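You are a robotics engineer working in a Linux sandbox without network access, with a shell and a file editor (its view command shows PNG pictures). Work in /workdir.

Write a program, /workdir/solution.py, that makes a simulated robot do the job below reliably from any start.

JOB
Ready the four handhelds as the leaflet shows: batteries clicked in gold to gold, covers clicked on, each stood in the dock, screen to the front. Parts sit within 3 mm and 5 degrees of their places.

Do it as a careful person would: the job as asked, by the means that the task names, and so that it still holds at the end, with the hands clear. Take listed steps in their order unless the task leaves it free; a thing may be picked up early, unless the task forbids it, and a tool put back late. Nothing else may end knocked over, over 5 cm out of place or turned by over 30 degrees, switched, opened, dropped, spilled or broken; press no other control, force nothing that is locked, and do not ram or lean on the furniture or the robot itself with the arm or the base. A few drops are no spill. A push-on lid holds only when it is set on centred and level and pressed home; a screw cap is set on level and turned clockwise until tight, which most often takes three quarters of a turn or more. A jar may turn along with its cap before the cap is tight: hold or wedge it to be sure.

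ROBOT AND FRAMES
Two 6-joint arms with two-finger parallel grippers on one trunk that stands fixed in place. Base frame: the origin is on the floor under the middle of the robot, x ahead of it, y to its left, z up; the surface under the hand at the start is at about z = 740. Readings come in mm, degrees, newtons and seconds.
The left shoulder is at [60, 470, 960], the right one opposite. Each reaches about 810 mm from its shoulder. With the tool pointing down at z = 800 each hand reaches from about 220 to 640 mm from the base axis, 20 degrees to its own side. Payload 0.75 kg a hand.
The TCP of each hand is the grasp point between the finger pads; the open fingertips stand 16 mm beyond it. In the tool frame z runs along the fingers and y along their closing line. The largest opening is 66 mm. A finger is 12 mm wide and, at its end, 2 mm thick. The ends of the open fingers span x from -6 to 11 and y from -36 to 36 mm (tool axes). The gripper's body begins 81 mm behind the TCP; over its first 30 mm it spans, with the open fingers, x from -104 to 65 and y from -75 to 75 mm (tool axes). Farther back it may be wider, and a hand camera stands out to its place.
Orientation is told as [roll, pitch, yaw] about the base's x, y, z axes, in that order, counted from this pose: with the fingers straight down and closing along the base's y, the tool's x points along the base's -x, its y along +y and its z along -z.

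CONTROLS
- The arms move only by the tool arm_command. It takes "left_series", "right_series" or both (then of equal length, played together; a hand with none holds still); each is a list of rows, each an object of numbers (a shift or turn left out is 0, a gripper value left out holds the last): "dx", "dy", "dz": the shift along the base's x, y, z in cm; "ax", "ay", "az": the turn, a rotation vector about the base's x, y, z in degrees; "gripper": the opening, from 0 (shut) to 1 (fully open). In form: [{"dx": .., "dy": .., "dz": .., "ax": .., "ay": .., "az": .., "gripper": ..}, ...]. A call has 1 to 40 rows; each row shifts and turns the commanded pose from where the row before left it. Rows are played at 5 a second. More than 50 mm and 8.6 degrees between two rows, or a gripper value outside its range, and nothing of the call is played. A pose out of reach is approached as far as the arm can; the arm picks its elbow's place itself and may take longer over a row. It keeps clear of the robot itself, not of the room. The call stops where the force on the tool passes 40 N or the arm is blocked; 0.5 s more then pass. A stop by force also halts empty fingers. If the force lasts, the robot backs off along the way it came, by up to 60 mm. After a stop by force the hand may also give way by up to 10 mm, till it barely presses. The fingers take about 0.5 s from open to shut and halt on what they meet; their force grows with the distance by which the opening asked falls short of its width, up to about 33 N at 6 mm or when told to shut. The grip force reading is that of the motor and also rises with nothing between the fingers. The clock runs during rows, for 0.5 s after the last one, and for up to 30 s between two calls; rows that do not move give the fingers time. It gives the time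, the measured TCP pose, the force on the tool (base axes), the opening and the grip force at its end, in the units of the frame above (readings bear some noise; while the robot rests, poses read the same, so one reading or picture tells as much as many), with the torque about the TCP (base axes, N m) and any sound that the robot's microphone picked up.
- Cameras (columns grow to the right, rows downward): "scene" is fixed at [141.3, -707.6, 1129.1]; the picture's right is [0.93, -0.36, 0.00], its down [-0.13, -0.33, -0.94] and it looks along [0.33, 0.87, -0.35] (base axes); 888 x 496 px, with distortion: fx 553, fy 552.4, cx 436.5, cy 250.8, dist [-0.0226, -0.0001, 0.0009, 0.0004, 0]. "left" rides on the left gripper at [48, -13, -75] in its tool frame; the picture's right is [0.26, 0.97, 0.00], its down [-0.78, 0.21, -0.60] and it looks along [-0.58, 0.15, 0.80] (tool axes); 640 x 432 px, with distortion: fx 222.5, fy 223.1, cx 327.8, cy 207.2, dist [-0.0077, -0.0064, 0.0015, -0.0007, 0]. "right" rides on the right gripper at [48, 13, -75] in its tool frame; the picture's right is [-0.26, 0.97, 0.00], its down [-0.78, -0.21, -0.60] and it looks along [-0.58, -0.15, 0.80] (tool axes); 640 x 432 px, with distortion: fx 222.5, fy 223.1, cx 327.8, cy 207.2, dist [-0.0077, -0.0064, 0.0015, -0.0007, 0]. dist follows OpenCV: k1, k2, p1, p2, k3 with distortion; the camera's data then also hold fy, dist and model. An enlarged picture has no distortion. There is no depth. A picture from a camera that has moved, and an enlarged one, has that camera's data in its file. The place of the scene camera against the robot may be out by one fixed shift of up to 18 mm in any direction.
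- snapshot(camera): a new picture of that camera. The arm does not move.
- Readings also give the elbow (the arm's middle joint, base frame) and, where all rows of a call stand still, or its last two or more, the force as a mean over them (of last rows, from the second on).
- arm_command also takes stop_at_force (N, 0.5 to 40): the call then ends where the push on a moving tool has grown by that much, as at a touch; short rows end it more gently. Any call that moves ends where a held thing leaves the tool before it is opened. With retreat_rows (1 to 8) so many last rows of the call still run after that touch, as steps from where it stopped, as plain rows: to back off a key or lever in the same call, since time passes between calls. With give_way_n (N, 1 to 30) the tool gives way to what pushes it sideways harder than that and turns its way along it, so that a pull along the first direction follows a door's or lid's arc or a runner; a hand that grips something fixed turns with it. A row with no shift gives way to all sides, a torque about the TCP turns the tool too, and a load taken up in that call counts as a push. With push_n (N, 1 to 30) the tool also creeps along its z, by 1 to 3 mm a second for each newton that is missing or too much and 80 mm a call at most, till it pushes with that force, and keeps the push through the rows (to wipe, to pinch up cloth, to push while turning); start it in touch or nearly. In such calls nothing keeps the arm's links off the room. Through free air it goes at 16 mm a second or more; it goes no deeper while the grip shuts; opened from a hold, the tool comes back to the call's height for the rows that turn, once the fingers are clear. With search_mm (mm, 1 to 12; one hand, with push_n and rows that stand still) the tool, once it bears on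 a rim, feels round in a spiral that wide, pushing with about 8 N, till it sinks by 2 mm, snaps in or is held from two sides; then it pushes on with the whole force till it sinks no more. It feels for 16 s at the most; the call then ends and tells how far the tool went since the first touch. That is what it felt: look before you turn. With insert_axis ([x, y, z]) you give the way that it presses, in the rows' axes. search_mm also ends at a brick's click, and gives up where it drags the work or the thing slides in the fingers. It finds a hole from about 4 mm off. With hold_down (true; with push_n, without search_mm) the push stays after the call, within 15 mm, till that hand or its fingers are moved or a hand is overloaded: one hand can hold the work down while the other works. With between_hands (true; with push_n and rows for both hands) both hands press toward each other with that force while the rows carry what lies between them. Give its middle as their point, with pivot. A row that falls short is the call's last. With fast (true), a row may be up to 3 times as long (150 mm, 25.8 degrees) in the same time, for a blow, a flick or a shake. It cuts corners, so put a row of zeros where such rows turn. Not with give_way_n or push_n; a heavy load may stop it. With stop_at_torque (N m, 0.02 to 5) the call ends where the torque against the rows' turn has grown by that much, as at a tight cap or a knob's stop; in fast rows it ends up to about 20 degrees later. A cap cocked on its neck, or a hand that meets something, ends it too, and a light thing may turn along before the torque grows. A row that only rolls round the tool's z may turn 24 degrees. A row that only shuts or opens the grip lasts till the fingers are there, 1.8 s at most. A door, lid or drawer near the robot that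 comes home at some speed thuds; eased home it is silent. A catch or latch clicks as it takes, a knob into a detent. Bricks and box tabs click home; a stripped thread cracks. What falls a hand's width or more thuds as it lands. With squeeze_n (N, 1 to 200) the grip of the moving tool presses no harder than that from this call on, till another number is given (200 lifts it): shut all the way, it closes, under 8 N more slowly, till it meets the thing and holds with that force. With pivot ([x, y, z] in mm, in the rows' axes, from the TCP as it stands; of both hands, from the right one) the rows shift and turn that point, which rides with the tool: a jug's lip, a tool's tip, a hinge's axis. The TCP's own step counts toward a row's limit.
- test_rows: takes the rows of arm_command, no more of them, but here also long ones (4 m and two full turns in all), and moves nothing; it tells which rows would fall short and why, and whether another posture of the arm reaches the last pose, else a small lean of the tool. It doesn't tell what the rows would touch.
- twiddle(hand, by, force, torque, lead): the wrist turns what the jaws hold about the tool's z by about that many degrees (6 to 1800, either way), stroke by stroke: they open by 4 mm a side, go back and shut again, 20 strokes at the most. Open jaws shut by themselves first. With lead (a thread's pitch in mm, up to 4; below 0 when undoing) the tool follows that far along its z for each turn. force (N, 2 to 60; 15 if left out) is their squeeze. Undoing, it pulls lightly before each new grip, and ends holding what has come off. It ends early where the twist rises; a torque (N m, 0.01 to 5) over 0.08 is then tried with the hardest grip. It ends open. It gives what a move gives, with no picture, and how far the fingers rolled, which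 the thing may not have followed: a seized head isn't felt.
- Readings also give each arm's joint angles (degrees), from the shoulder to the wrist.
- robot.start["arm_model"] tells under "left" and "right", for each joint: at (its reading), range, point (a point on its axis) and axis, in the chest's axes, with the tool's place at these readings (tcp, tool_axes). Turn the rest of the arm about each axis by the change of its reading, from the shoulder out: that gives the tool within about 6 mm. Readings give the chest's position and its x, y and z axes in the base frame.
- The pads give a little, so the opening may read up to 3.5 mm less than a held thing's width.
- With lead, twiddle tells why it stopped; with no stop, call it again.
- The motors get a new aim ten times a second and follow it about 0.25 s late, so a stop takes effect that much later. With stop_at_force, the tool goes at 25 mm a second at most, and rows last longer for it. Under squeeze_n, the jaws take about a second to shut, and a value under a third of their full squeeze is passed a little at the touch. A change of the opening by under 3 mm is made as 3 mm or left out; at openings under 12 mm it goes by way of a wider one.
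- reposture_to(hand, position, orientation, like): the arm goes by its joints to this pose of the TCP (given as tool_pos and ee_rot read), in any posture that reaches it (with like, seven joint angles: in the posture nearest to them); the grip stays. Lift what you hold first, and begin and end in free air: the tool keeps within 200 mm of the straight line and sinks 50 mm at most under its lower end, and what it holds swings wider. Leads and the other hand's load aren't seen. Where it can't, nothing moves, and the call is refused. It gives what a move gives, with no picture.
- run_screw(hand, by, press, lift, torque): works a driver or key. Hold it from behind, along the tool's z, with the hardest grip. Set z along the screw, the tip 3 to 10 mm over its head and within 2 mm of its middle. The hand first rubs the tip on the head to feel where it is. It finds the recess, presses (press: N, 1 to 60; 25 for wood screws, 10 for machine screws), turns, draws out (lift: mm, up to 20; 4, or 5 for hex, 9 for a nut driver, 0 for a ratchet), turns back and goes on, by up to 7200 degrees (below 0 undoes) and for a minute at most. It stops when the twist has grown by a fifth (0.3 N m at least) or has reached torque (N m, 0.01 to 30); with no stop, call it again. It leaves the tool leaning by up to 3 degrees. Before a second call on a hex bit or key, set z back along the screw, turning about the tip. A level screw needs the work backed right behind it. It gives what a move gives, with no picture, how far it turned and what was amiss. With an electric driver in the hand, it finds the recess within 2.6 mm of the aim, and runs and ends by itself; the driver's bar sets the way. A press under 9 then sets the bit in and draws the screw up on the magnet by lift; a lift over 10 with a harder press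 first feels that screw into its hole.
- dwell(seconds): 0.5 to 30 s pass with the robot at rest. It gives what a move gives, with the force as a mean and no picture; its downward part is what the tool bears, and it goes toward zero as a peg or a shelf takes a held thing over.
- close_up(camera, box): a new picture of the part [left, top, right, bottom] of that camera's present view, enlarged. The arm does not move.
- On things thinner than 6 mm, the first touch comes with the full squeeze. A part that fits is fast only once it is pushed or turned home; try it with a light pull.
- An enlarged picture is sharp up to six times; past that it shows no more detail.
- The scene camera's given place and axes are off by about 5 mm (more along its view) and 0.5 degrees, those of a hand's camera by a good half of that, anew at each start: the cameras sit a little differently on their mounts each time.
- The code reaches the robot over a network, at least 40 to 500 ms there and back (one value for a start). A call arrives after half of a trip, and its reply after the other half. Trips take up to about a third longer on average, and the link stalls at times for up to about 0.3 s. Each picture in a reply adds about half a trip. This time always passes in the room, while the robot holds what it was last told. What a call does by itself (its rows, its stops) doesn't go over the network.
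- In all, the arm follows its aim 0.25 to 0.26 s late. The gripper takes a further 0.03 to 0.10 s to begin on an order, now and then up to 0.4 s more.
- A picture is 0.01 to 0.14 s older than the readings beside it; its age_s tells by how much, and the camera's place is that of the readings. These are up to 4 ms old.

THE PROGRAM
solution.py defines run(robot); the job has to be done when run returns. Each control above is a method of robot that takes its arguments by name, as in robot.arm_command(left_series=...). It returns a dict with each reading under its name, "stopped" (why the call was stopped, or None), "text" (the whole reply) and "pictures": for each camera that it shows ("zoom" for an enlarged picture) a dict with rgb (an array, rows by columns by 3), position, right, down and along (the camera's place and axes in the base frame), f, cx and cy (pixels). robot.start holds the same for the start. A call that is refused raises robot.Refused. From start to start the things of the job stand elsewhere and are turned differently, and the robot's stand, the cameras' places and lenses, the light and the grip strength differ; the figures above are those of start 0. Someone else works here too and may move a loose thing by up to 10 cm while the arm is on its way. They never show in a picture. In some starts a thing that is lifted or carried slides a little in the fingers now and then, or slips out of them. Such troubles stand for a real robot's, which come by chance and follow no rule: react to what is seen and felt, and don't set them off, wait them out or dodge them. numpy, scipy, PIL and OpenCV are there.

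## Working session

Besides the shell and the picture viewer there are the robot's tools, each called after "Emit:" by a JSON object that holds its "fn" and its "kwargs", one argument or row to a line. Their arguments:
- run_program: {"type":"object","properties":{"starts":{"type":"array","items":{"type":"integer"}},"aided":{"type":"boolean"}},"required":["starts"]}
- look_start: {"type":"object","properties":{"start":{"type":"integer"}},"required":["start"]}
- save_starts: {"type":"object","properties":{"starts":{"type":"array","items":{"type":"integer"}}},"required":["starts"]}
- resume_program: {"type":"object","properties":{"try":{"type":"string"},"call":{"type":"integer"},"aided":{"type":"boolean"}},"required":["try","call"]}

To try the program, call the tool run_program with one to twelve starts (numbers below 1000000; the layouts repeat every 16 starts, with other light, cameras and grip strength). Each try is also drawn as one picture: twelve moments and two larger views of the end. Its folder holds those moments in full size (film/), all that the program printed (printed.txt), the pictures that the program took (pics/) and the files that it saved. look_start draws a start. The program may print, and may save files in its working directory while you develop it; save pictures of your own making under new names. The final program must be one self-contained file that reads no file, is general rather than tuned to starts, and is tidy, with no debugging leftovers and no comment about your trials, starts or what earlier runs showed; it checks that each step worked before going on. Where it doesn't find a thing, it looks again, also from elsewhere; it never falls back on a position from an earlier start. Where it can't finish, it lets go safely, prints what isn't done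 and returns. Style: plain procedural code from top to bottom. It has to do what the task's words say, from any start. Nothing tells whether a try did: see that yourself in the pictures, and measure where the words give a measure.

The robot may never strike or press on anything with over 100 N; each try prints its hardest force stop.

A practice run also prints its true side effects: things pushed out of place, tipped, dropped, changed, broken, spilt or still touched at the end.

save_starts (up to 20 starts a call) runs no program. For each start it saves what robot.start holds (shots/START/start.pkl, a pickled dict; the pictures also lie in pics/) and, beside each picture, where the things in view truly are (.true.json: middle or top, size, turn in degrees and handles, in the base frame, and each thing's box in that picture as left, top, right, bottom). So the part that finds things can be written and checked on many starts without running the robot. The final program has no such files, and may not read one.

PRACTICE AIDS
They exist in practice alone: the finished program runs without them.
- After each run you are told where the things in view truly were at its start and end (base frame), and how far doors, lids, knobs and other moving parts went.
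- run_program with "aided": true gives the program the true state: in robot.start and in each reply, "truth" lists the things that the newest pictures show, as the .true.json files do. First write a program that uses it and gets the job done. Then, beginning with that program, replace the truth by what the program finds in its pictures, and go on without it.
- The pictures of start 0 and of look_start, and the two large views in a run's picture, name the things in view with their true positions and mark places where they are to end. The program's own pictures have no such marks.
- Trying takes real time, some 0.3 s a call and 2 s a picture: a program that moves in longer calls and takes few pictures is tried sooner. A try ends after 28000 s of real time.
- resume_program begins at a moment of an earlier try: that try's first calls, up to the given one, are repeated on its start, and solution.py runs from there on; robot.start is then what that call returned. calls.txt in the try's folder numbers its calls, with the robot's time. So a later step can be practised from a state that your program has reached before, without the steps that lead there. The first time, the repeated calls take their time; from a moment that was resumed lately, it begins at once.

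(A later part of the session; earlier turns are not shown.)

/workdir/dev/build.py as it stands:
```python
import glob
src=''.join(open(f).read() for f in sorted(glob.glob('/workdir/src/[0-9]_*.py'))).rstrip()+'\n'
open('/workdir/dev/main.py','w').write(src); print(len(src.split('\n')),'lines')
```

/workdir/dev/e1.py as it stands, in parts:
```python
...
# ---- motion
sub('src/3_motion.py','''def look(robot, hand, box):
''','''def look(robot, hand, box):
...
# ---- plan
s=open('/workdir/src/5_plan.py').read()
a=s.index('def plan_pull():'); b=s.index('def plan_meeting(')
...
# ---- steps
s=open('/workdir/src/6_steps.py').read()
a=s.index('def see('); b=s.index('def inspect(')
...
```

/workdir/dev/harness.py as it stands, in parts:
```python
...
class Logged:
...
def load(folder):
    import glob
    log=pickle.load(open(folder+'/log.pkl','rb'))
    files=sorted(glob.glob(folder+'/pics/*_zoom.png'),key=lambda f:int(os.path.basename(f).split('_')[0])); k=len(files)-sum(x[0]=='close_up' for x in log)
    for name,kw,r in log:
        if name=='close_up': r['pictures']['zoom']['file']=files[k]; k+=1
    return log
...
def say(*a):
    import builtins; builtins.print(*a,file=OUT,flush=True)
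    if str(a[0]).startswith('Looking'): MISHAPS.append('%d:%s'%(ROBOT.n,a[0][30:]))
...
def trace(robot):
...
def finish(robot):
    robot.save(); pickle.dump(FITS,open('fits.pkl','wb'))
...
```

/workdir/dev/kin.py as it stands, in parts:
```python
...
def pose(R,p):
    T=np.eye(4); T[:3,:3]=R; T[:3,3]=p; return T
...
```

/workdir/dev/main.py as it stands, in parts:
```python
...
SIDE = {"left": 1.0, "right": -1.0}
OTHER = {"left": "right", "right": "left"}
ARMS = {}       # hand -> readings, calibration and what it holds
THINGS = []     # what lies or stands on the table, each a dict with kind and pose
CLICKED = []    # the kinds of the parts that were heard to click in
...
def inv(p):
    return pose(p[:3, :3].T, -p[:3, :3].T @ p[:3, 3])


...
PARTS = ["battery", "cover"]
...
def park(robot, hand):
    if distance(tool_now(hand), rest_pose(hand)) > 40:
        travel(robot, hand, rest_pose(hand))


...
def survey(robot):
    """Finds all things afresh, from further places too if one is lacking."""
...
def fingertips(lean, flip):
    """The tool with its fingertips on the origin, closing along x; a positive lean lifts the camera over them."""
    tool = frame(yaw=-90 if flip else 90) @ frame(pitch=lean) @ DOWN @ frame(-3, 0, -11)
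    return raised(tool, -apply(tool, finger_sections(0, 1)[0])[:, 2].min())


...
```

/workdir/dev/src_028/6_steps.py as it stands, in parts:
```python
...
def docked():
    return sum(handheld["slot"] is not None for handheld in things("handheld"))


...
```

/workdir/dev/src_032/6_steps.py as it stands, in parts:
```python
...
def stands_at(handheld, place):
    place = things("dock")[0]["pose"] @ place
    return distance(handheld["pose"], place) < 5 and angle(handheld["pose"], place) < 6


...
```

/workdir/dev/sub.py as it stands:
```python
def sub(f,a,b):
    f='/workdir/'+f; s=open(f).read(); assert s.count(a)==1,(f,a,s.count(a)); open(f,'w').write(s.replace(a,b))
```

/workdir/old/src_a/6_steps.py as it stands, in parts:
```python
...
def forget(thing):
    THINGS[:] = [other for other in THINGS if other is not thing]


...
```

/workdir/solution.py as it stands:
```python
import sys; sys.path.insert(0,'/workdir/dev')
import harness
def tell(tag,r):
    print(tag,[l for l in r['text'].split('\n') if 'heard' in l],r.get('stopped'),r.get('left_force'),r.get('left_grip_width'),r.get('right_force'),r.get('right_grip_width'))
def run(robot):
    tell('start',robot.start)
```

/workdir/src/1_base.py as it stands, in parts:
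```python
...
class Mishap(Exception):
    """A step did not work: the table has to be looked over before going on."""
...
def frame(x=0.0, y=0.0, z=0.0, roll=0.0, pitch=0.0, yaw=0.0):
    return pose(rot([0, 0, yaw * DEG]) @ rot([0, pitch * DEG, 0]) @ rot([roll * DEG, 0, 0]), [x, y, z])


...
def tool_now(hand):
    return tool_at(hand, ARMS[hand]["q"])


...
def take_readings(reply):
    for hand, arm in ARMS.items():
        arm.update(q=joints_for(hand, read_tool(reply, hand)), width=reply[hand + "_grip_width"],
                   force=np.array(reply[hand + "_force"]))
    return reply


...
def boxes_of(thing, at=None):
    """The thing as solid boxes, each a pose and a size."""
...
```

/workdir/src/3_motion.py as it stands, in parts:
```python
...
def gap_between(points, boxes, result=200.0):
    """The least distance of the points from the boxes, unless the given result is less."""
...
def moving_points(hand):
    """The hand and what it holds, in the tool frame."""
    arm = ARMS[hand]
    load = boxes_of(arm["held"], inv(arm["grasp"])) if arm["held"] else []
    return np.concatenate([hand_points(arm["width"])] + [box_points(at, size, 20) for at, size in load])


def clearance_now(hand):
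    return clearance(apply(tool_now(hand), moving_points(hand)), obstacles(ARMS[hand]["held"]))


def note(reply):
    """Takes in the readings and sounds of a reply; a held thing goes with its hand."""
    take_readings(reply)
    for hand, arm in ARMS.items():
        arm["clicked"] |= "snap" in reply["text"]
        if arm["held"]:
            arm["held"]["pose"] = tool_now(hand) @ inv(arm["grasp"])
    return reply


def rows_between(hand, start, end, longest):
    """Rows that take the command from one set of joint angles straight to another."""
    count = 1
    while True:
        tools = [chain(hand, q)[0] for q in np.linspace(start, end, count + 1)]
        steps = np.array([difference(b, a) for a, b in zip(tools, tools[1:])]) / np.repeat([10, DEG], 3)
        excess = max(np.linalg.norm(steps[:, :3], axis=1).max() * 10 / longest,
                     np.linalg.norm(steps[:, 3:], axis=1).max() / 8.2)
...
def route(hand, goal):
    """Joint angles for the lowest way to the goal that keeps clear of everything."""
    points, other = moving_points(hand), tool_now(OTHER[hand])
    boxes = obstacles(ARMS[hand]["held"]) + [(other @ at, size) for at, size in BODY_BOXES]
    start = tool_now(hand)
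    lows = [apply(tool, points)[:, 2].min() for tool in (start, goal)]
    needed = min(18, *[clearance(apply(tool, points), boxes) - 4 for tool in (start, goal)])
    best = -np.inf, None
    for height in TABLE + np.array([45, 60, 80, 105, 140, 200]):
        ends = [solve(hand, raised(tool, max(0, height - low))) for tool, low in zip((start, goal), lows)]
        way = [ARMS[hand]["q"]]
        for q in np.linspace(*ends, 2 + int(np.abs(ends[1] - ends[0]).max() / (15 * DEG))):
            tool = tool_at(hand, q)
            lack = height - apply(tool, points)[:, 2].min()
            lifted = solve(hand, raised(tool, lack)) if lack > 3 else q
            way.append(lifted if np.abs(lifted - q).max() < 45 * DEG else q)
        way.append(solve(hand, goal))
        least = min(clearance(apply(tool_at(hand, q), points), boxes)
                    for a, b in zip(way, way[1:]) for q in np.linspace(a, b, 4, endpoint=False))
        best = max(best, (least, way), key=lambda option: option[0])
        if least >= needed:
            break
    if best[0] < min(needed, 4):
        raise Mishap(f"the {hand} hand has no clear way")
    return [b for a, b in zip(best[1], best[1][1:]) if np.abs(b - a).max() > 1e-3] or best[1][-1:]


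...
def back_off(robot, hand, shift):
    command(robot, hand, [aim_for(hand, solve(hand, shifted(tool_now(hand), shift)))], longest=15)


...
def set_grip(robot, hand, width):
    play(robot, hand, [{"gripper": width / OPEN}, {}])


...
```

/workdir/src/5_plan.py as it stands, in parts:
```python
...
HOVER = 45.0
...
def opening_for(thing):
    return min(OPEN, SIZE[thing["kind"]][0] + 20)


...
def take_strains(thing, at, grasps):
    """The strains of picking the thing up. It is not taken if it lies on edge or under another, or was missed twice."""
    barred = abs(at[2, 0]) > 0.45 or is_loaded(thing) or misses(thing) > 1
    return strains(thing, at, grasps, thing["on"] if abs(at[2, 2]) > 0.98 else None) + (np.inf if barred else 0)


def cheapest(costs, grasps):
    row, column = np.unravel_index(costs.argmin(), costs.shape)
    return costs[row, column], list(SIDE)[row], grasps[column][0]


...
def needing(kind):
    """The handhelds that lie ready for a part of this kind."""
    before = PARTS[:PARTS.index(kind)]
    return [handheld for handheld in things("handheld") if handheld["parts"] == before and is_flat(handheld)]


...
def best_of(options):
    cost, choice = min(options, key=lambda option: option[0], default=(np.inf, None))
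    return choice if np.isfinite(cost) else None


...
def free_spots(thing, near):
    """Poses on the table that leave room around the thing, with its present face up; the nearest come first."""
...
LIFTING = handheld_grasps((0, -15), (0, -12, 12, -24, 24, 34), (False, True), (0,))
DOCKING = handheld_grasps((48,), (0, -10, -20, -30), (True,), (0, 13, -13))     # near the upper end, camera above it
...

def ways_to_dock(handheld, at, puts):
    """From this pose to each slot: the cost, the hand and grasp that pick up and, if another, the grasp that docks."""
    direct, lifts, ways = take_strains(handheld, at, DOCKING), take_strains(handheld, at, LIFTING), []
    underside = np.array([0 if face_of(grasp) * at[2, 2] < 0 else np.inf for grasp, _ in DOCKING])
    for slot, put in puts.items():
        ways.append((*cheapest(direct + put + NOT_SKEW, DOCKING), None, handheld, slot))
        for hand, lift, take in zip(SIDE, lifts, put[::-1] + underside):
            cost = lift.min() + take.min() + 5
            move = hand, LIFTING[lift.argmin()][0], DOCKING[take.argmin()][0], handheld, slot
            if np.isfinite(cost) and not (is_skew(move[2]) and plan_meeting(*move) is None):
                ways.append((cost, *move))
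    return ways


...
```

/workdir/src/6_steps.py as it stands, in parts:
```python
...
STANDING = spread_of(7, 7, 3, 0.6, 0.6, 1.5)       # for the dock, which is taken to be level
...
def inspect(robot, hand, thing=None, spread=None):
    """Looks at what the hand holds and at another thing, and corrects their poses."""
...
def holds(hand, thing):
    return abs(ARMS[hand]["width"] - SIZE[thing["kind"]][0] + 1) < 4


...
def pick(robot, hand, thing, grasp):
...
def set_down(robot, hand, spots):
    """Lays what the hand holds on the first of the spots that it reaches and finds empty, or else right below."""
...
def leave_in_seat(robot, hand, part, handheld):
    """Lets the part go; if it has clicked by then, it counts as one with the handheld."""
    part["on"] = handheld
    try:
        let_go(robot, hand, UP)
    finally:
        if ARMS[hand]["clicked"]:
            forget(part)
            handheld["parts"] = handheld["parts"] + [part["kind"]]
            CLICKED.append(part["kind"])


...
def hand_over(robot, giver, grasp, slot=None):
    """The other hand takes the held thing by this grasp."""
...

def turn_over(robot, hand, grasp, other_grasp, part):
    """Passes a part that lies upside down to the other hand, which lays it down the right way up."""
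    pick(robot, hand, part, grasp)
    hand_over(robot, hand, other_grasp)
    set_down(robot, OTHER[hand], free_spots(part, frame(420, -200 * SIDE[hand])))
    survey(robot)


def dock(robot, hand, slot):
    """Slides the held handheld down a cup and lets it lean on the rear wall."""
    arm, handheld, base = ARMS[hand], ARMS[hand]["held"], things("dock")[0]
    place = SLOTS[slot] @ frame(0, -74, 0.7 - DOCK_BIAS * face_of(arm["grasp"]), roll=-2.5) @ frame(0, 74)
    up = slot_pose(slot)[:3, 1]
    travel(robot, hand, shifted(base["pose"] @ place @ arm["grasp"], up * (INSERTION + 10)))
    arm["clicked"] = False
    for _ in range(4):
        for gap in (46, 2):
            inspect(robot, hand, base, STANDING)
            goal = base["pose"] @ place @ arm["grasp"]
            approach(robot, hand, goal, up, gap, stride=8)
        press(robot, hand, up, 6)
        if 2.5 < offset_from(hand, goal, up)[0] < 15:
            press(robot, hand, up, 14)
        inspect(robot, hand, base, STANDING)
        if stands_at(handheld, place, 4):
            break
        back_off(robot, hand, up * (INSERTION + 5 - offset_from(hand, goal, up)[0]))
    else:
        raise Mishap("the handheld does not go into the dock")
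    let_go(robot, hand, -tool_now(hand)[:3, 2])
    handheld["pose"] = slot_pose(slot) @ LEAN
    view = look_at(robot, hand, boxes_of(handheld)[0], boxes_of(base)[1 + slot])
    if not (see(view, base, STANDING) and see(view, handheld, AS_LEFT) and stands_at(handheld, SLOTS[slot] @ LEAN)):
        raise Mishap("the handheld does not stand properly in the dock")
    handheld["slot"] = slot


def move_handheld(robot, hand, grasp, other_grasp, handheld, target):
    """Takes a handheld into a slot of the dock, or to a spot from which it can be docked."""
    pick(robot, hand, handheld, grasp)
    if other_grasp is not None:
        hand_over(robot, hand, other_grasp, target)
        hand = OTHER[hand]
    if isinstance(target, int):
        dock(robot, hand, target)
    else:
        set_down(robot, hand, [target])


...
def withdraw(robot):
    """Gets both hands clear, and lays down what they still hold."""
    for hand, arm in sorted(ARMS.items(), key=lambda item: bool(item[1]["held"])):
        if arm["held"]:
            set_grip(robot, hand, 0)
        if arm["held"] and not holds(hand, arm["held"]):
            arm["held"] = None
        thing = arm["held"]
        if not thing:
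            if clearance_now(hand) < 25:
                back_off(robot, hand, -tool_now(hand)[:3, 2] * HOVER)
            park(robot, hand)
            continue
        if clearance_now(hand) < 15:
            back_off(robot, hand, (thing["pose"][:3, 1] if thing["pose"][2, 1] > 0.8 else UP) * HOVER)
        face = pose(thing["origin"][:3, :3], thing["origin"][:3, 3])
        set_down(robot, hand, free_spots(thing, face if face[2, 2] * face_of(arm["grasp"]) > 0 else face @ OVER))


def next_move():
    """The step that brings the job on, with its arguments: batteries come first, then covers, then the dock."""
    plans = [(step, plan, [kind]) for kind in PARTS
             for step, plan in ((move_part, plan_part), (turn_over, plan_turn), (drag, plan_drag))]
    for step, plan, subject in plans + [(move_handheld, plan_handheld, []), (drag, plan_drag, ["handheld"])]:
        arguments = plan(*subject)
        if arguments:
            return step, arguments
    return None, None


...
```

```bash
cd /workdir/dev && python3 - <<'E'
from sub import sub
sub('src/3_motion.py','''    """Takes in the readings and sounds of a reply; a held thing goes with its hand."""
    take_readings(reply)
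    for hand, arm in ARMS.items():
        arm["clicked"] |= "snap" in reply["text"]
        if arm["held"]:
            arm["held"]["pose"] = tool_now(hand) @ inv(arm["grasp"])
    return reply
''','''    """Takes in the readings and sounds of a reply; a held thing goes with its hand.

    A catch snaps as it takes and pops as it lets go: that of the part in hand, or the outer one of a held handheld.
    """
    take_readings(reply)
    popped, held = "pop" in reply["text"], None
    for hand, arm in ARMS.items():
        arm["clicked"] = (arm["clicked"] or "snap" in reply["text"]) and not popped
        if arm["held"]:
            held = arm["held"]
            held["pose"] = tool_now(hand) @ inv(arm["grasp"])
    if popped and held and held["parts"]:
        CLICKED.remove(held["parts"][-1])
        held["parts"] = held["parts"][:-1]
    return reply
''')
sub('src/3_motion.py','np.array([45, 60, 80, 105, 140, 200])','np.array([45, 60, 80, 105, 140, 200, 260])')
sub('src/6_steps.py','''    arm = ARMS[hand]
    back_off(robot, hand, np.zeros(3))
    thing, arm["held"] = arm["held"], None
    set_grip(robot, hand, opening_for(thing))
    back_off(robot, hand, back * HOVER)
''','''    arm = ARMS[hand]
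    back_off(robot, hand, np.zeros(3))
    set_grip(robot, hand, opening_for(arm["held"]))
    arm["held"] = None
    back_off(robot, hand, back * HOVER)
''')
sub('src/6_steps.py','''    """Lets the part go; if it has clicked by then, it counts as one with the handheld."""''',
'''    """Lets the part go; if it has clicked and stayed in by then, it counts as one with the handheld."""''')
sub('src/6_steps.py','''def turn_over(robot, hand, grasp, other_grasp, part):
    """Passes a part that lies upside down to the other hand, which lays it down the right way up."""
    pick(robot, hand, part, grasp)
    hand_over(robot, hand, other_grasp)
    set_down(robot, OTHER[hand], free_spots(part, frame(420, -200 * SIDE[hand])))
    survey(robot)
''','''def turn_over(robot, hand, grasp, other_grasp, thing):
    """Passes a thing that lies upside down to the other hand, which lays it down the right way up."""
    pick(robot, hand, thing, grasp)
    hand_over(robot, hand, other_grasp)
    set_down(robot, OTHER[hand], free_spots(thing, frame(420, -200 * SIDE[hand])))
    survey(robot)


def check_whole(handheld):
    if handheld["parts"] != PARTS:
        raise Mishap("a part of the handheld has come loose")
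''')
sub('src/6_steps.py','''        for gap in (46, 2):
            inspect(robot, hand, base, STANDING)
''','''        for gap in (46, 2):
            check_whole(handheld)
            inspect(robot, hand, base, STANDING)
''')
sub('src/6_steps.py','''        if stands_at(handheld, place, 4):
            break
''','''        if stands_at(handheld, place, 4) and handheld["parts"] == PARTS:
            break
''')
sub('src/6_steps.py','''    pick(robot, hand, handheld, grasp)
    if other_grasp is not None:
''','''    pick(robot, hand, handheld, grasp)
    check_whole(handheld)
    if other_grasp is not None:
''')
sub('src/6_steps.py','''        if arm["held"] and not holds(hand, arm["held"]):
            arm["held"] = None
''','''        if arm["held"] and not holds(hand, arm["held"]):
            forget(arm["held"])
            arm["held"] = None
''')
sub('src/6_steps.py','''            if clearance_now(hand) < 25:
''','''            if clearance_now(hand) < HOVER:
''')
sub('src/6_steps.py','''    plans = [(step, plan, [kind]) for kind in PARTS
             for step, plan in ((move_part, plan_part), (turn_over, plan_turn), (drag, plan_drag))]
''','''    for_parts = [(move_part, plan_part), (turn_over, plan_turn), (turn_over, plan_handheld_turn), (drag, plan_drag)]
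    plans = [(step, plan, [kind]) for kind in PARTS for step, plan in for_parts]
''')
sub('src/5_plan.py','''def ways_to_dock(handheld, at, puts):''','''def plan_handheld_turn(kind):
    """How a handheld that needs a part, but lies with its screen up, can pass to the other hand."""
    lifts = [(*cheapest(take_strains(handheld, handheld["pose"], LIFTING), LIFTING), handheld)
             for handheld in needing(kind) if handheld["pose"][2, 2] < 0]
    return best_of((cost, (hand, grasp, DOCKING[0][0], handheld)) for cost, hand, grasp, handheld in lifts)


def ways_to_dock(handheld, at, puts):''')
E
cd /workdir && python3 dev/build.py && python3 dev/tidy.py; cat dev/wrap_res.py; grep -n "def withdraw" -A22 src/6_steps.py
```

```text
1897 lines
unused top ['run'] dups []
import sys; sys.path.insert(0,'/workdir/dev')
from harness import *
import harness as H
FOLDER,N,SKIP='runs/FFF',NNN,SSS
def run(robot):
    robot=Logged(robot); trace(robot); restore(robot,FOLDER,N)
    M.start_arms=lambda s:None
    def once(name):
        f=getattr(M,name)
        def g(*a): setattr(M,name,f)
        setattr(M,name,g)
    if SKIP: once('withdraw'); once('survey')
    try: M.run(robot); print('docked',len(M.docked()),'calls',robot.n,'mishaps',H.MISHAPS)
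    except Exception: say(traceback.format_exc()); print('failed',robot.n)
    finally: finish(robot)
296:def withdraw(robot):
297-    """Gets both hands clear, and lays down what they still hold."""
298-    for hand, arm in sorted(ARMS.items(), key=lambda item: bool(item[1]["held"])):
299-        if arm["held"]:
300-            set_grip(robot, hand, 0)
301-        if arm["held"] and not holds(hand, arm["held"]):
302-            forget(arm["held"])
303-            arm["held"] = None
304-        thing = arm["held"]
305-        if not thing:
306-            if clearance_now(hand) < HOVER:
307-                back_off(robot, hand, -tool_now(hand)[:3, 2] * HOVER)
308-            park(robot, hand)
309-            continue
310-        if clearance_now(hand) < 15:
311-            back_off(robot, hand, (thing["pose"][:3, 1] if thing["pose"][2, 1] > 0.8 else UP) * HOVER)
312-        face = pose(thing["origin"][:3, :3], thing["origin"][:3, 3])
313-        set_down(robot, hand, free_spots(thing, face if face[2, 2] * face_of(arm["grasp"]) > 0 else face @ OVER))
314-
315-
316-def next_move():
317-    """The step that brings the job on, with its arguments: batteries come first, then covers, then the dock."""
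318-    for_parts = [(move_part, plan_part), (turn_over, plan_turn), (turn_over, plan_handheld_turn), (drag, plan_drag)]
```

```bash
cd /workdir/dev && python3 - <<'E'
from sub import sub
sub('src/6_steps.py','''        if arm["held"]:
            set_grip(robot, hand, 0)
        if arm["held"] and not holds(hand, arm["held"]):
            forget(arm["held"])
            arm["held"] = None
        thing = arm["held"]
        if not thing:
            if clearance_now(hand) < HOVER:
                back_off(robot, hand, -tool_now(hand)[:3, 2] * HOVER)
            park(robot, hand)
''','''        thing = arm["held"]
        if thing:
            set_grip(robot, hand, 0)
        if not (thing and holds(hand, thing)):
            arm["held"] = None
            if clearance_now(hand) < 25:
                back_off(robot, hand, -tool_now(hand)[:3, 2] * HOVER)
            forget(thing)
            park(robot, hand)
''')
sub('src/6_steps.py','''        face = pose(thing["origin"][:3, :3], thing["origin"][:3, 3])
''','''        face = thing["origin"]
''')
E
cd /workdir && python3 dev/build.py && python3 dev/tidy.py; cat > dev/wrap_pop.py <<'E'
import sys; sys.path.insert(0,'/workdir/dev')
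from harness import *
import harness as H
def run(robot):
    robot=Logged(robot); trace(robot)
    armed=[]; note0=M.note
    def note(reply):
        if armed:
            armed[0]-=1
            if not armed[0]: armed.clear(); say('FAKE POP',robot.n); reply=dict(reply,text=reply['text']+'\nheard: pop')
        return note0(reply)
    M.note=note
    def at(name,nth,calls,test=lambda *a:True):
        f=getattr(M,name); c=[0]
        def g(robot,*a):
            if test(*a):
                c[0]+=1
                if c[0]==nth: armed[:]=[calls]
            return f(robot,*a)
        setattr(M,name,g)
    at('leave_in_seat',1,2,lambda hand,part,h:part['kind']=='cover')
    at('close_on',1,1,lambda hand,t:t['kind']=='handheld')
    at('dock',2,1)
    try: M.run(robot); print('docked',len(M.docked()),'calls',robot.n,'mishaps',H.MISHAPS)
    except Exception: say(traceback.format_exc()); print('failed',robot.n)
    finally: finish(robot)
E
bash dev/res.sh 057_start409 918 False
```

```text
1896 lines
unused top ['run'] dups []
```

Emit:
{"fn": "resume_program", "kwargs": {
  "try": "057_start409",
  "call": 918,
  "aided": true
}}

```text
start 409: the program ran to its end; ended at 1798 s after 386 calls; force stops 0; side effects: none; picture: runs/062_start409/film.png
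truly, at the start (base frame, mm): charging dock middle [513.0, -15.0, 771.0], turned -83.0 degrees; handheld middle [318.0, 117.0, 750.0], turned -101.0 degrees; handheld middle [343.0, 23.0, 750.0], turned -88.0 degrees; handheld middle [307.0, -63.0, 750.0], turned -99.0 degrees; handheld middle [303.0, -180.0, 750.0], turned -101.0 degrees; battery middle [255.0, 221.0, 747.0], turned 172.0 degrees; battery cover middle [302.0, -280.0, 746.0], turned 83.0 degrees; battery middle [369.0, 221.0, 747.0], turned 167.0 degrees; battery cover middle [282.0, -401.0, 746.0], turned -56.0 degrees; battery middle [514.0, 273.0, 747.0], turned -63.0 degrees; battery cover middle [556.0, -276.0, 746.0], turned -164.0 degrees; battery middle [380.0, 355.0, 747.0], turned 99.0 degrees; battery cover middle [510.0, -433.0, 746.0], turned -85.0 degrees
truly, at the end (base frame, mm): charging dock middle [513.0, -15.0, 771.0], turned -83.0 degrees; handheld middle [534.0, -57.0, 838.0], turned 97.0 degrees; handheld middle [522.0, 32.0, 838.0], turned 97.0 degrees; handheld middle [511.0, 118.0, 838.0], turned 97.0 degrees; handheld middle [545.0, -144.0, 838.0], turned 97.0 degrees; battery middle [535.0, 33.0, 841.0], turned 97.0 degrees; battery cover middle [551.0, -55.0, 840.0], turned 97.0 degrees; battery middle [558.0, -142.0, 841.0], turned 97.0 degrees; battery cover middle [539.0, 34.0, 840.0], turned -83.0 degrees; battery cover middle [528.0, 120.0, 840.0], turned -83.0 degrees; battery middle [547.0, -55.0, 841.0], turned 97.0 degrees; battery cover middle [562.0, -142.0, 840.0], turned -83.0 degrees
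docked 4 calls 1304 mishaps ['992:the right hand was stopped: stopped in row 8 (right hand): the arm was blocked; the commanded pose is now the measured one.']
```

```bash
cd /workdir && grep -v "stands False" runs/062_start409/trace.txt | cut -c1-220 | head -50; cp dev/wrap_pop.py solution.py
```

```text
withdraw @918 t=1227
survey @922 t=1236
found in 15s []
    dock [] None False [509.9 -17.9 749. ] [  0.    0.  -83.3] true [513.0, -15.0, 771.0] yaw -83.0 tilt 0
    handheld ['battery', 'cover'] None False [ 299.6 -184.9  750. ] [   0.     0.  -101.8] true [305.0, -181.0, 750.0] yaw -101.0 tilt 0
    handheld ['battery', 'cover'] 0 True [508.5 115.4 836.6] [104.3  -0.1  97.3] true [511.0, 118.0, 838.0] yaw 97.0 tilt 105
    handheld ['battery', 'cover'] 2 True [528.9 -61.7 837.8] [104.7   0.1  97.4] true [534.0, -57.0, 838.0] yaw 97.0 tilt 105
    handheld ['battery', 'cover'] None True [ 255.6 -108.6  763.7] [  8.4   5.1 135.1] true [260.0, -106.0, 763.0] yaw 136.0 tilt 10
move_handheld @968 t=1304 right [ 0.  -5.2 11.1] [180. -12.  90.] [  0.   47.  -12.3] [ -0. -10.  90.] handheld[ 255.6 -108.6  763.7] 
pick @968 t=1304 right handheld[ 255.6 -108.6  763.7] [ 0.  -5.2 11.1] [180. -12.  90.]
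  see #972 handheld ['battery', 'cover'] 288/0.96 moved [-0.   0.4  0.9] [0.1 0.8 0.1] at [ 255.4 -108.7  764.6] [  8.6   5.9 135.3] true [260.0, -106.0, 763.0] yaw 136.0 tilt 10
  approach @979 22 True [ 2.   0.1  0.5  0.1 -0.4  0.1] F [-0.3  1.1  2.5]
  see #981 handheld ['battery', 'cover'] 276/0.96 moved [-0.2  0.1 -0.1] [0.1 0.  0. ] at [ 255.4 -108.9  764.6] [  8.7   5.9 135.4] true [260.0, -106.0, 763.0] yaw 136.0 tilt 10
  approach @987 0 True [-0.4 -0.4 -0.3  0.   0.  -0.2] F [ 0.6 -0.5  1.2]
  see #991 handheld ['battery', 'cover'] 223/0.95 moved [-0.1 -0.  -0.3] [ 0.1  0.2 -0.1] at [ 253.8 -112.3  793.2] [  9.5   6.4 135.5] true [258.0, -109.0, 792.0] yaw 136.0 tilt 11
hand_over @991 t=1345 right [  0.   47.  -12.3] [ -0. -10.  90.] 
   >> 992 stopped in row 8 (right hand): the arm was blocked; the commanded pose is now the measured one ["right hand out of reach, approached as far as the arm can: row 8 (row 8: the arm would meet the robot's body; sho
Looking the table over again: the right hand was stopped: stopped in row 8 (right hand): the arm was blocked; the commanded pose is now the measured one.
withdraw @992 t=1348
set_down @994 t=1351 right 
  approach @1002 2 True [-0.5 -1.   0.4 -0.2  0.1 -0. ] F [-6.3 -7.6  1.5]
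  press @1004 6 [0.  0.4 1.5] F [-3.7 -6.3  7.2] False
survey @1007 t=1366
found in 3s []
    dock [] None False [510.3 -17.9 749. ] [  0.    0.  -83.3] true [513.0, -15.0, 771.0] yaw -83.0 tilt 0
    handheld ['battery', 'cover'] None False [295.3 -75.  750. ] [  0.    0.  108.3] true [300.0, -71.0, 750.0] yaw 109.0 tilt 0
    handheld ['battery', 'cover'] None False [ 299.4 -185.   750. ] [   0.     0.  -101.8] true [305.0, -181.0, 750.0] yaw -101.0 tilt 0
    handheld ['battery', 'cover'] 0 True [508.5 115.4 836.6] [104.3  -0.1  97.3] true [511.0, 118.0, 838.0] yaw 97.0 tilt 105
    handheld ['battery', 'cover'] 2 True [528.9 -61.7 837.8] [104.7   0.1  97.4] true [534.0, -57.0, 838.0] yaw 97.0 tilt 105
move_handheld @1054 t=1436 right [ 0. -3. 11.] [180.   0.  90.] [  0.   47.  -12.3] [ -0. -10.  90.] handheld[295.3 -75.  750. ] 
pick @1054 t=1436 right handheld[295.3 -75.  750. ] [ 0. -3. 11.] [180.   0.  90.]
  see #1058 handheld ['battery', 'cover'] 288/1.00 moved [0.3 0.2 1.3] [-0.   0.3  0.1] at [294.9 -74.7 751.3] [ -0.    0.3 108.3] true [300.0, -71.0, 750.0] yaw 109.0 tilt 0
  approach @1065 22 True [ 0.6 -2.1 -1.5 -0.5 -0.  -0.1] F [-1.9 -3.7  2.5]
  see #1067 handheld ['battery', 'cover'] 253/1.00 moved [-0.1 -0.1 -0. ] [-0.  -0.   0.1] at [295.  -74.7 751.2] [ -0.1   0.3 108.4] true [300.0, -71.0, 750.0] yaw 109.0 tilt 0
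  approach @1072 0 True [-1.5 -3.9 -2.1 -0.8  0.4  0.1] F [-4.2 -6.   1.6]
  see #1076 handheld ['battery', 'cover'] 236/1.00 moved [-2.7 -0.1 -0.2] [-0.2  0.1 -0.1] at [292.7 -82.4 774.9] [  1.    1.4 108.3] true [297.0, -79.0, 774.0] yaw 109.0 tilt 1
hand_over @1076 t=1465 right [  0.   47.  -12.3] [ -0. -10.  90.] 
  see #1081 handheld ['battery', 'cover'] 299/0.87 moved [ 0.9  0.2 -3.7] [-1.2  0.1  0.3] at [330.2   3.  911.3] [73.2 -0.5  0.6] true [334.0, 4.0, 912.0] yaw 1.0 tilt 74
  approach @1088 36 True [ 0.7  0.   0.6 -0.3 -0.2  0.1] F [-4.5  3.9  3. ]
  see #1090 handheld ['battery', 'cover'] 296/0.87 moved [-0.3 -0.1 -0.5] [ 0.   0.1 -0.1] at [330.    2.7 910.5] [73.2 -0.4  0.6] true [334.0, 4.0, 911.0] yaw 1.0 tilt 74
  approach @1098 0 True [ 0.7 -0.2  0.9 -0.1 -0.2 -0.2] F [-4.7  3.6  3. ]
  see #1105 handheld ['battery', 'cover'] 254/0.79 moved [0.1 0.2 0.1] [-0.1 -0.3  0.1] at [328.8   1.5 906.8] [73.5 -0.3  0.2] true [333.0, 2.0, 907.0] yaw 1.0 tilt 75
dock @1105 t=1505 left 
  see #1109 handheld ['battery', 'cover'] 242/0.76 moved [ 0.1 -0.5  0.6] [-0.2 -0.1  0. ] at [531.3  30.4 914. ] [99.7  0.7 97.2] true [534.0, 33.0, 914.0] yaw 98.0 tilt 101
  see #1109 dock [] 193/0.78 moved [-1.  -0.6 -0.3] [ 0.8 -0.2  0.2] at [509.6 -16.9 748.7] [  0.8  -0.2 -83.1] true [513.0, -15.0, 771.0] yaw -83.0 tilt 0
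  approach @1115 46 True [ 1.3  1.3  0.2 -0.  -0.2  0.3] F [ 0.1 -0.4 -0.2]
  see #1117 handheld ['battery', 'cover'] 239/0.75 moved [-0.  -0.1 -0. ] [ 0.2  0.  -0. ] at [524.7  30.7 882.9] [98.7  0.2 97.1] true [528.0, 34.0, 883.0] yaw 98.0 tilt 100
  see #1117 dock [] 174/0.78 moved [ 0.2 -0.4  0.2] [0.  0.1 0. ] at [509.3 -17.2 748.9] [  0.8  -0.1 -83.1] true [513.0, -15.0, 771.0] yaw -83.0 tilt 0
  approach @1124 2 True [ 0.3  0.3  0.9  0.1 -0.1 -0. ] F [ 0.6 -0.4  0. ]
  press @1129 6 [ 0.1  0.4 -0.5] F [-2.8  6.9  7.1] False
```

Emit:
{"fn": "run_program", "kwargs": {
  "starts": [425,419],
  "aided": true
}}

```text
start 425: the program ran to its end; ended at 5690 s after 2857 calls; force stops 0; side effects: none; picture: runs/063_start425/film.png
truly, at the start (base frame, mm): charging dock middle [513.0, -15.0, 771.0], turned -83.0 degrees; handheld middle [318.0, 117.0, 750.0], turned -101.0 degrees; handheld middle [343.0, 23.0, 750.0], turned -88.0 degrees; handheld middle [307.0, -63.0, 750.0], turned -99.0 degrees; handheld middle [303.0, -180.0, 750.0], turned -101.0 degrees; battery middle [255.0, 221.0, 747.0], turned 172.0 degrees; battery cover middle [302.0, -280.0, 746.0], turned 83.0 degrees; battery middle [369.0, 221.0, 747.0], turned 167.0 degrees; battery cover middle [282.0, -401.0, 746.0], turned -56.0 degrees; battery middle [514.0, 273.0, 747.0], turned -63.0 degrees; battery cover middle [556.0, -276.0, 746.0], turned -164.0 degrees; battery middle [380.0, 355.0, 747.0], turned 99.0 degrees; battery cover middle [510.0, -433.0, 746.0], turned -85.0 degrees
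truly, at the end (base frame, mm): charging dock middle [513.0, -15.0, 771.0], turned -83.0 degrees; handheld middle [534.0, -57.0, 838.0], turned 97.0 degrees; handheld middle [341.0, 23.0, 750.0], turned -88.0 degrees; handheld middle [307.0, -66.0, 750.0], turned -99.0 degrees; handheld middle [298.0, 148.0, 763.0], turned 77.0 degrees; battery middle [347.0, 23.0, 762.0], turned -88.0 degrees; battery cover middle [551.0, -54.0, 840.0], turned 97.0 degrees; battery middle [304.0, 147.0, 751.0], turned 77.0 degrees; battery cover middle [347.0, 23.0, 766.0], turned 92.0 degrees; battery cover middle [313.0, -67.0, 766.0], turned 81.0 degrees; battery middle [547.0, -55.0, 841.0], turned 97.0 degrees; battery cover middle [304.0, 147.0, 746.0], turned -103.0 degrees
docked 1 calls 2857 mishaps ['748:a part of the handheld has come loose.', '882:the handheld is not where it was.', '1014:the handheld is not where it was.', '1148:the handheld is not where it was.', '1282:the handheld is not where it was.', '1416:the handheld is not where it was.', '1550:the handheld is not where it was.', '1687:the handheld is not where it was.', '1823:the handheld is not where it was.', '1958:the handheld is not where it was.', '2125:the handheld is not where it was.', '2257:the handheld is not where it was.', '2393:the handheld is not where it was.', '2525:the handheld is not where it was.', '2693:the handheld is not where it was.', '2842:the handheld is not where it was.']

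start 419: the program ran to its end; ended at 2017 s after 1364 calls; force stops 0; side effects: none; picture: runs/063_start419/film.png
truly, at the start (base frame, mm): charging dock middle [534.0, -3.0, 771.0], turned -93.0 degrees; handheld middle [306.0, 141.0, 750.0], turned -61.0 degrees; handheld middle [339.0, 21.0, 750.0], turned -96.0 degrees; handheld middle [322.0, -69.0, 750.0], turned -87.0 degrees; handheld middle [354.0, -158.0, 750.0], turned 87.0 degrees; battery middle [283.0, 270.0, 747.0], turned 81.0 degrees; battery cover middle [269.0, -293.0, 746.0], turned 106.0 degrees; battery middle [345.0, 492.0, 747.0], turned -159.0 degrees; battery cover middle [340.0, -395.0, 746.0], turned -75.0 degrees; battery middle [559.0, 463.0, 747.0], turned 93.0 degrees; battery cover middle [522.0, -251.0, 746.0], turned -77.0 degrees; battery middle [429.0, 273.0, 747.0], turned 137.0 degrees; battery cover middle [431.0, -325.0, 746.0], turned -84.0 degrees; leaflet middle [743.0, -56.0, 873.0], turned -94.0 degrees
truly, at the end (base frame, mm): charging dock middle [534.0, -3.0, 771.0], turned -93.0 degrees; handheld middle [547.0, -48.0, 838.0], turned 87.0 degrees; handheld middle [541.0, -136.0, 838.0], turned 87.0 degrees; handheld middle [552.0, 40.0, 838.0], turned 87.0 degrees; handheld middle [557.0, 128.0, 838.0], turned 87.0 degrees; battery middle [565.0, 39.0, 841.0], turned 87.0 degrees; battery cover middle [559.0, -137.0, 840.0], turned 87.0 degrees; battery middle [560.0, -49.0, 841.0], turned 87.0 degrees; battery cover middle [569.0, 39.0, 840.0], turned -93.0 degrees; battery middle [570.0, 127.0, 841.0], turned 87.0 degrees
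docked 4 calls 1364 mishaps ['768:a part of the handheld has come loose.', '933:the handheld is not where it was.']
```

```bash
cd /workdir && grep -v "stands False" runs/063_start425/trace.txt | grep -A12 "FAKE POP" | cut -c1-200 | grep -v "^    " | head -44; echo ....; grep -v "stands False" runs/063_start425/trace.txt | awk '/^turn_over/{p=1} p{print} /^survey/{if(p)exit}' | cut -c1-220;  echo ....; grep -v "stands False" runs/063_start419/trace.txt | awk '/^turn_over/{p=1} p{print} /^survey/{if(p)exit}' | cut -c1-220
```

```text
FAKE POP 336
  see #339 handheld ['battery'] 145/1.00 moved [-0.   0.9 -0.1] [-0.   0.3  0.1] at [ 299.  -184.2  751.4] [   0.5   -0.1 -101.1] true [304.0, -181.0, 750.0] yaw -101.0 tilt 0
move_part @339 t=556 right [ 0.   3.  12.5] [-180.    0.  -90.] cover[ 304.3 -185.5  767.5] handheld[ 299.  -184.2  751.4] [ 0.   6.  16.3] [0. 0. 0.]
pick @339 t=556 right cover[ 304.3 -185.5  767.5] [ 0.   3.  12.5] [-180.    0.  -90.]
  see #343 cover [] 152/0.97 moved [ 0.4  0.1 -0.2] [-0.3  0.2 -0.1] at [ 304.3 -185.9  767.3] [   0.1   -0.2 -101. ] true [310.0, -182.0, 766.0] yaw 79.0 tilt 0
  approach @350 22 True [ 0.3  0.2  0.7  0.3 -0.  -0.2] F [0.8 1.6 4. ]
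  see #352 cover [] 153/0.98 moved [-0.  -0.3  0.1] [-0.1 -0.  -0. ] at [ 304.  -185.9  767.4] [  -0.    -0.2 -101. ] true [310.0, -182.0, 766.0] yaw 79.0 tilt 0
  approach @358 0 True [ 0.4 -1.2  0.9 -0.1 -0.1 -0.1] F [1.7 0.6 1.4]
  see #362 cover [] 139/0.98 moved [ 1.2 -0.  -0.1] [ 0.1 -0.  -0.1] at [ 299.3 -192.1  792.6] [  -0.7   -1.4 -101.2] true [305.0, -188.0, 792.0] yaw 79.0 tilt 1
  approach @370 2 True [-0.2  0.3  0.1  0.   0.2  0.2] F [ 0.8 -0.5 -0.3]
  press @373 6 [-0.2 -0.2 -0.2] F [ 1.4  1.3 12.4] False
move_part @376 t=611 right [ 0.   3.  12.5] [-180.    0.  -90.] cover[ 551.7 -282.4  746.2] handheld[304.  -65.7 751.3] [ 0.   6.  16.3] [0. 0. 0.]
pick @376 t=611 right cover[ 551.7 -282.4  746.2] [ 0.   3.  12.5] [-180.    0.  -90.]
--
FAKE POP 632
  see #635 handheld ['battery', 'cover'] 215/0.93 moved [-0.9  0.3  0. ] [-0.1  0.2 -0. ] at [313.4 120.7 778. ] [  -1.5    0.8 -101.7] true [316.0, 122.0, 778.0] yaw -101.0 tilt 1
hand_over @635 t=981 left [  0.  45. -11.] [-0.  0. 90.] 
  see #640 handheld ['battery', 'cover'] 307/0.90 moved [ 1.6 -1.1 -2.5] [-0.5  0.5  0.6] at [436.1  -3.4 911.8] [  88.6   -0.4 -179.9] true [441.0, 0.0, 912.0] yaw -180.0 tilt 89
  approach @647 36 True [ 1.2 -0.2 -2.8 -0.3  0.2 -0.4] F [-2.4 -2.2  0.7]
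  see #649 handheld ['battery', 'cover'] 299/0.87 moved [-0.1 -0.1 -0.5] [-0.   0.1  0.1] at [437.1  -3.9 911.6] [  88.6   -0.4 -179.9] true [442.0, 0.0, 912.0] yaw -180.0 tilt 89
  approach @658 0 True [ 0.5  1.2  1.3  0.1 -0.2  0. ] F [-7.  -5.3  2.5]
  see #665 handheld ['battery', 'cover'] 274/0.86 moved [-0.1 -0.1  0.2] [-0.  0. -0.] at [436.9  -3.2 907.5] [  89.4   -0.4 -179.4] true [442.0, 1.0, 907.0] yaw -179.0 tilt 90
dock @665 t=1033 right 
  see #669 handheld ['battery', 'cover'] 265/0.83 moved [-0.1 -0.6  3.5] [-3.4 -0.  -0.2] at [544.4 -58.8 911.9] [96.2 -0.6 96.8] true [549.0, -55.0, 912.0] yaw 97.0 tilt 97
  see #669 dock [] 95/0.79 moved [-0.  -0.9  0.2] [0.8 0.1 0. ] at [508.5 -18.6 749.2] [  0.8   0.1 -82.9] true [513.0, -15.0, 771.0] yaw -83.0 tilt 0
  approach @674 46 True [-0.5  0.8  1.  -0.3  0.3  0.2] F [1.5 1.3 0.7]
  see #676 handheld ['battery', 'cover'] 260/0.82 moved [-0.1  0.2  0.1] [-0.2 -0.1 -0.1] at [532.1 -59.8 884.7] [99.   0.4 97.3] true [537.0, -56.0, 884.0] yaw 97.0 tilt 100
--
FAKE POP 747
Looking the table over again: a part of the handheld has come loose.
withdraw @748 t=1180
set_down @749 t=1181 left 
  approach @760 2 True [ 1.1 -2.1  1.7 -0.4 -0.5 -0.1] F [-3.2  1.8 14.4]
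  press @760 6 [ 1.1 -2.1  3.7] F [-3.2  1.8 14.4] False
survey @763 t=1204
found in 8s [('cover', [])]
....
turn_over @854 t=1384 left [  0.   3. -11.] [  0.   0. -90.] [ 0. 45. 11.] [180.   0.  90.] handheld[295.9 125.3 759. ]
pick @854 t=1384 left handheld[295.9 125.3 759. ] [  0.   3. -11.] [  0.   0. -90.]
  see #859 handheld ['battery'] 238/0.80 moved [-0.6  0.1 -3.9] [ 0.3  0.5 -0.1] at [295.8 124.7 762.9] [-179.7   -0.5   78.5] true [298.0, 126.0, 763.0] yaw 79.0 tilt 180
  approach @865 22 True [-0.  -0.   0.7 -0.1  0.  -0.1] F [-1.   0.2  3. ]
  see #867 handheld ['battery'] 233/0.78 moved [0.2 0.1 0.3] [ 0.2  0.2 -0. ] at [295.9 124.8 762.6] [-179.5   -0.7   78.6] true [298.0, 126.0, 763.0] yaw 79.0 tilt 180
  approach @873 0 True [-0.9  1.6 -2.1  0.5  0.3 -0.1] F [-1.   2.5  2.4]
  see #877 handheld ['battery'] 212/0.77 moved [1.6 0.1 0. ] [ 0.1  0.2 -0.1] at [294.  129.8 789.2] [-178.5   -1.7   78.7] true [296.0, 131.0, 789.0] yaw 79.0 tilt 179
hand_over @877 t=1448 left [ 0. 45. 11.] [180.   0.  90.]
  see #882 handheld ['battery'] 127/0.47 125/0.46 moved [ -2.6 -11.9   4.9] [ 3.7  0.8 -1. ] at [329.5  -0.5 917.7] [105.4  -0.7  -0.2] true [333.0, -1.0, 910.0] yaw 0.0 tilt 106
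Looking the table over again: the handheld is not where it was.
withdraw @882 t=1464
set_down @884 t=1471 left 
  approach @892 2 False [ 0.3 -0.7  4.3 -0.  -0.  -0.1] F [-4.   5.7 15. ]
survey @895 t=1491
....
turn_over @880 t=1264 left [  0.   3. -11.] [  0.   0. -90.] [ 0. 45. 11.] [180.   0.  90.] handheld[294.1 151.8 759. ]
pick @880 t=1264 left handheld[294.1 151.8 759. ] [  0.   3. -11.] [  0.   0. -90.]
  see #885 handheld ['battery'] 244/0.81 moved [ 1.  -0.9 -4.2] [ 0.7 -0.3  0.1] at [295.1 152.7 763.2] [-179.3    0.3   -1.7] true [292.0, 152.0, 763.0] yaw -2.0 tilt 180
  approach @891 22 True [-0.1  0.1  0.6  0.2  0.  -0.1] F [-0.6  0.8  1.6]
  see #893 handheld ['battery'] 257/0.85 moved [-0.1 -0.1  0.1] [ 0.  -0.1  0.1] at [295.  152.8 763.1] [-179.3    0.4   -1.7] true [292.0, 152.0, 763.0] yaw -2.0 tilt 180
  approach @899 0 True [-1.3  0.  -1.2  0.1  0.2  0.1] F [-0.7  0.   2.2]
  see #903 handheld ['battery'] 220/0.79 moved [-1.2 -0.1  0.4] [-0.3  0.4 -0.1] at [290.8 157.  792.8] [-178.6    0.7   -1.6] true [288.0, 156.0, 792.0] yaw -2.0 tilt 179
hand_over @903 t=1324 left [ 0. 45. 11.] [180.   0.  90.]
  see #908 handheld ['battery'] 150/0.56 151/0.56 moved [-1.3  1.6  5.9] [ 0.4 -0.1 -0.5] at [327.6  -6.3 919. ] [105.6  -0.   -0.3] true [326.0, -2.0, 919.0] yaw -1.0 tilt 105
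  approach @916 36 True [ 0.7  0.  -2.9 -0.3  0.3  0.1] F [-1.6 -0.7 -4.1]
  see #918 handheld ['battery'] 146/0.54 146/0.54 moved [-0.1 -0.8 -0.5] [-0.6 -0.1  0.3] at [327.4  -4.9 916.8] [105.4  -0.1  -0.3] true [326.0, -2.0, 917.0] yaw 0.0 tilt 105
  approach @926 0 True [ 0.1 -1.2  1.5  0.   0.3  0. ] F [-2.7 -3.2 -1.3]
  see #933 handheld ['battery'] 101/0.45 103/0.47 moved [ 0.6 -8.7 -2.4] [ 1.7 -0.2  0.4] at [326.3  -3.  914.3] [105.   -0.2   0. ] true [325.0, 0.0, 914.0] yaw 0.0 tilt 105
Looking the table over again: the handheld is not where it was.
withdraw @933 t=1368
set_down @934 t=1370 right 
  approach @941 2 True [-1.9 -1.1 -0.8 -0.2  0.4 -0. ] F [-4.2 -3.6  1.3]
  press @942 6 [-0.7  0.2  1. ] F [-5.  -4.9  9.7] False
survey @945 t=1389
```

```bash
cd /workdir/dev && python3 - <<'E'
from sub import sub
sub('src/3_motion.py','''def note(reply):
    """Takes in the readings and sounds of a reply; a held thing goes with its hand.

    A catch snaps as it takes and pops as it lets go: that of the part in hand, or the outer one of a held handheld.
    """
    take_readings(reply)
    popped, held = "pop" in reply["text"], None
    for hand, arm in ARMS.items():
        arm["clicked"] = (arm["clicked"] or "snap" in reply["text"]) and not popped
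        if arm["held"]:
            held = arm["held"]
            held["pose"] = tool_now(hand) @ inv(arm["grasp"])
    if popped and held and held["parts"]:
        CLICKED.remove(held["parts"][-1])
        held["parts"] = held["parts"][:-1]
    return reply
''','''def note_pop():
    """A catch has let go: that of the part being fitted, or else the outer one of the handheld at the fingertips."""
    for arm in ARMS.values():
        arm["clicked"] = False
    tips = np.array([tool_now(hand)[:3, 3] for hand in ARMS])
    nearest = min(THINGS, key=lambda thing: gap_between(tips, boxes_of(thing)), default=None)
    if nearest and nearest["parts"]:
        CLICKED.remove(nearest["parts"][-1])
        nearest["parts"] = nearest["parts"][:-1]


def note(reply):
    """Takes in the readings and sounds of a reply; a held thing goes with its hand."""
    take_readings(reply)
    for hand, arm in ARMS.items():
        arm["clicked"] |= "snap" in reply["text"]
        if arm["held"]:
            arm["held"]["pose"] = tool_now(hand) @ inv(arm["grasp"])
    if "pop" in reply["text"]:
        note_pop()
    return reply
''')
sub('dev/wrap_pop.py',"    at('dock',2,1)\n","")
E
cd /workdir && python3 dev/build.py && python3 dev/tidy.py && cp dev/wrap_pop.py solution.py
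python3 - <<'E'
import pickle,glob,collections,re
w=collections.Counter()
for f in glob.glob('/workdir/runs/05[237]_*/log.pkl'):
    for n,k,r in pickle.load(open(f,'rb')):
        if n!='start': w.update(x for x in re.findall(r'[A-Za-z_]+',r['text']) if 'pop' in x or 'snap' in x)
print(w)
E
```

```text
1901 lines
unused top ['run'] dups []
Counter({'snap': 135})
```

Emit:
{"fn": "run_program", "kwargs": {
  "starts": [425,419],
  "aided": true
}}

```text
start 425: the program ran to its end; ended at 2062 s after 1269 calls; force stops 0; side effects: none; picture: runs/064_start425/film.png
truly, at the start (base frame, mm): charging dock middle [513.0, -15.0, 771.0], turned -83.0 degrees; handheld middle [318.0, 117.0, 750.0], turned -101.0 degrees; handheld middle [343.0, 23.0, 750.0], turned -88.0 degrees; handheld middle [307.0, -63.0, 750.0], turned -99.0 degrees; handheld middle [303.0, -180.0, 750.0], turned -101.0 degrees; battery middle [255.0, 221.0, 747.0], turned 172.0 degrees; battery cover middle [302.0, -280.0, 746.0], turned 83.0 degrees; battery middle [369.0, 221.0, 747.0], turned 167.0 degrees; battery cover middle [282.0, -401.0, 746.0], turned -56.0 degrees; battery middle [514.0, 273.0, 747.0], turned -63.0 degrees; battery cover middle [556.0, -276.0, 746.0], turned -164.0 degrees; battery middle [380.0, 355.0, 747.0], turned 99.0 degrees; battery cover middle [510.0, -433.0, 746.0], turned -85.0 degrees
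truly, at the end (base frame, mm): charging dock middle [513.0, -15.0, 771.0], turned -83.0 degrees; handheld middle [534.0, -57.0, 838.0], turned 97.0 degrees; handheld middle [545.0, -144.0, 838.0], turned 97.0 degrees; handheld middle [511.0, 119.0, 838.0], turned 97.0 degrees; handheld middle [522.0, 31.0, 838.0], turned 97.0 degrees; battery middle [535.0, 33.0, 841.0], turned 97.0 degrees; battery cover middle [562.0, -142.0, 840.0], turned 97.0 degrees; battery middle [558.0, -142.0, 841.0], turned 97.0 degrees; battery middle [547.0, -55.0, 841.0], turned 97.0 degrees; battery cover middle [528.0, 121.0, 840.0], turned -83.0 degrees
docked 4 calls 1269 mishaps ['171:the left hand was stopped: stopped in row 5 (left hand): the held thing left the tool; the commanded pose is now the measured one.', '795:the handheld is not where it was.']

start 419: the program ran to its end; ended at 1580 s after 1122 calls; force stops 0; side effects: none; picture: runs/064_start419/film.png
truly, at the start (base frame, mm): charging dock middle [534.0, -3.0, 771.0], turned -93.0 degrees; handheld middle [306.0, 141.0, 750.0], turned -61.0 degrees; handheld middle [339.0, 21.0, 750.0], turned -96.0 degrees; handheld middle [322.0, -69.0, 750.0], turned -87.0 degrees; handheld middle [354.0, -158.0, 750.0], turned 87.0 degrees; battery middle [283.0, 270.0, 747.0], turned 81.0 degrees; battery cover middle [269.0, -293.0, 746.0], turned 106.0 degrees; battery middle [345.0, 492.0, 747.0], turned -159.0 degrees; battery cover middle [340.0, -395.0, 746.0], turned -75.0 degrees; battery middle [559.0, 463.0, 747.0], turned 93.0 degrees; battery cover middle [522.0, -251.0, 746.0], turned -77.0 degrees; battery middle [429.0, 273.0, 747.0], turned 137.0 degrees; battery cover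 middle [431.0, -325.0, 746.0], turned -84.0 degrees; leaflet middle [743.0, -56.0, 873.0], turned -94.0 degrees
truly, at the end (base frame, mm): charging dock middle [534.0, -3.0, 771.0], turned -93.0 degrees; handheld middle [541.0, -137.0, 838.0], turned 87.0 degrees; handheld middle [547.0, -49.0, 838.0], turned 87.0 degrees; handheld middle [557.0, 128.0, 838.0], turned 87.0 degrees; handheld middle [552.0, 40.0, 838.0], turned 87.0 degrees; battery middle [570.0, 127.0, 841.0], turned 87.0 degrees; battery middle [555.0, -137.0, 841.0], turned 87.0 degrees; battery cover middle [559.0, -138.0, 840.0], turned -93.0 degrees; battery cover middle [575.0, 127.0, 840.0], turned -93.0 degrees; battery middle [565.0, 39.0, 841.0], turned 87.0 degrees
docked 4 calls 1122 mishaps ['648:the handheld is not where it was.']
```

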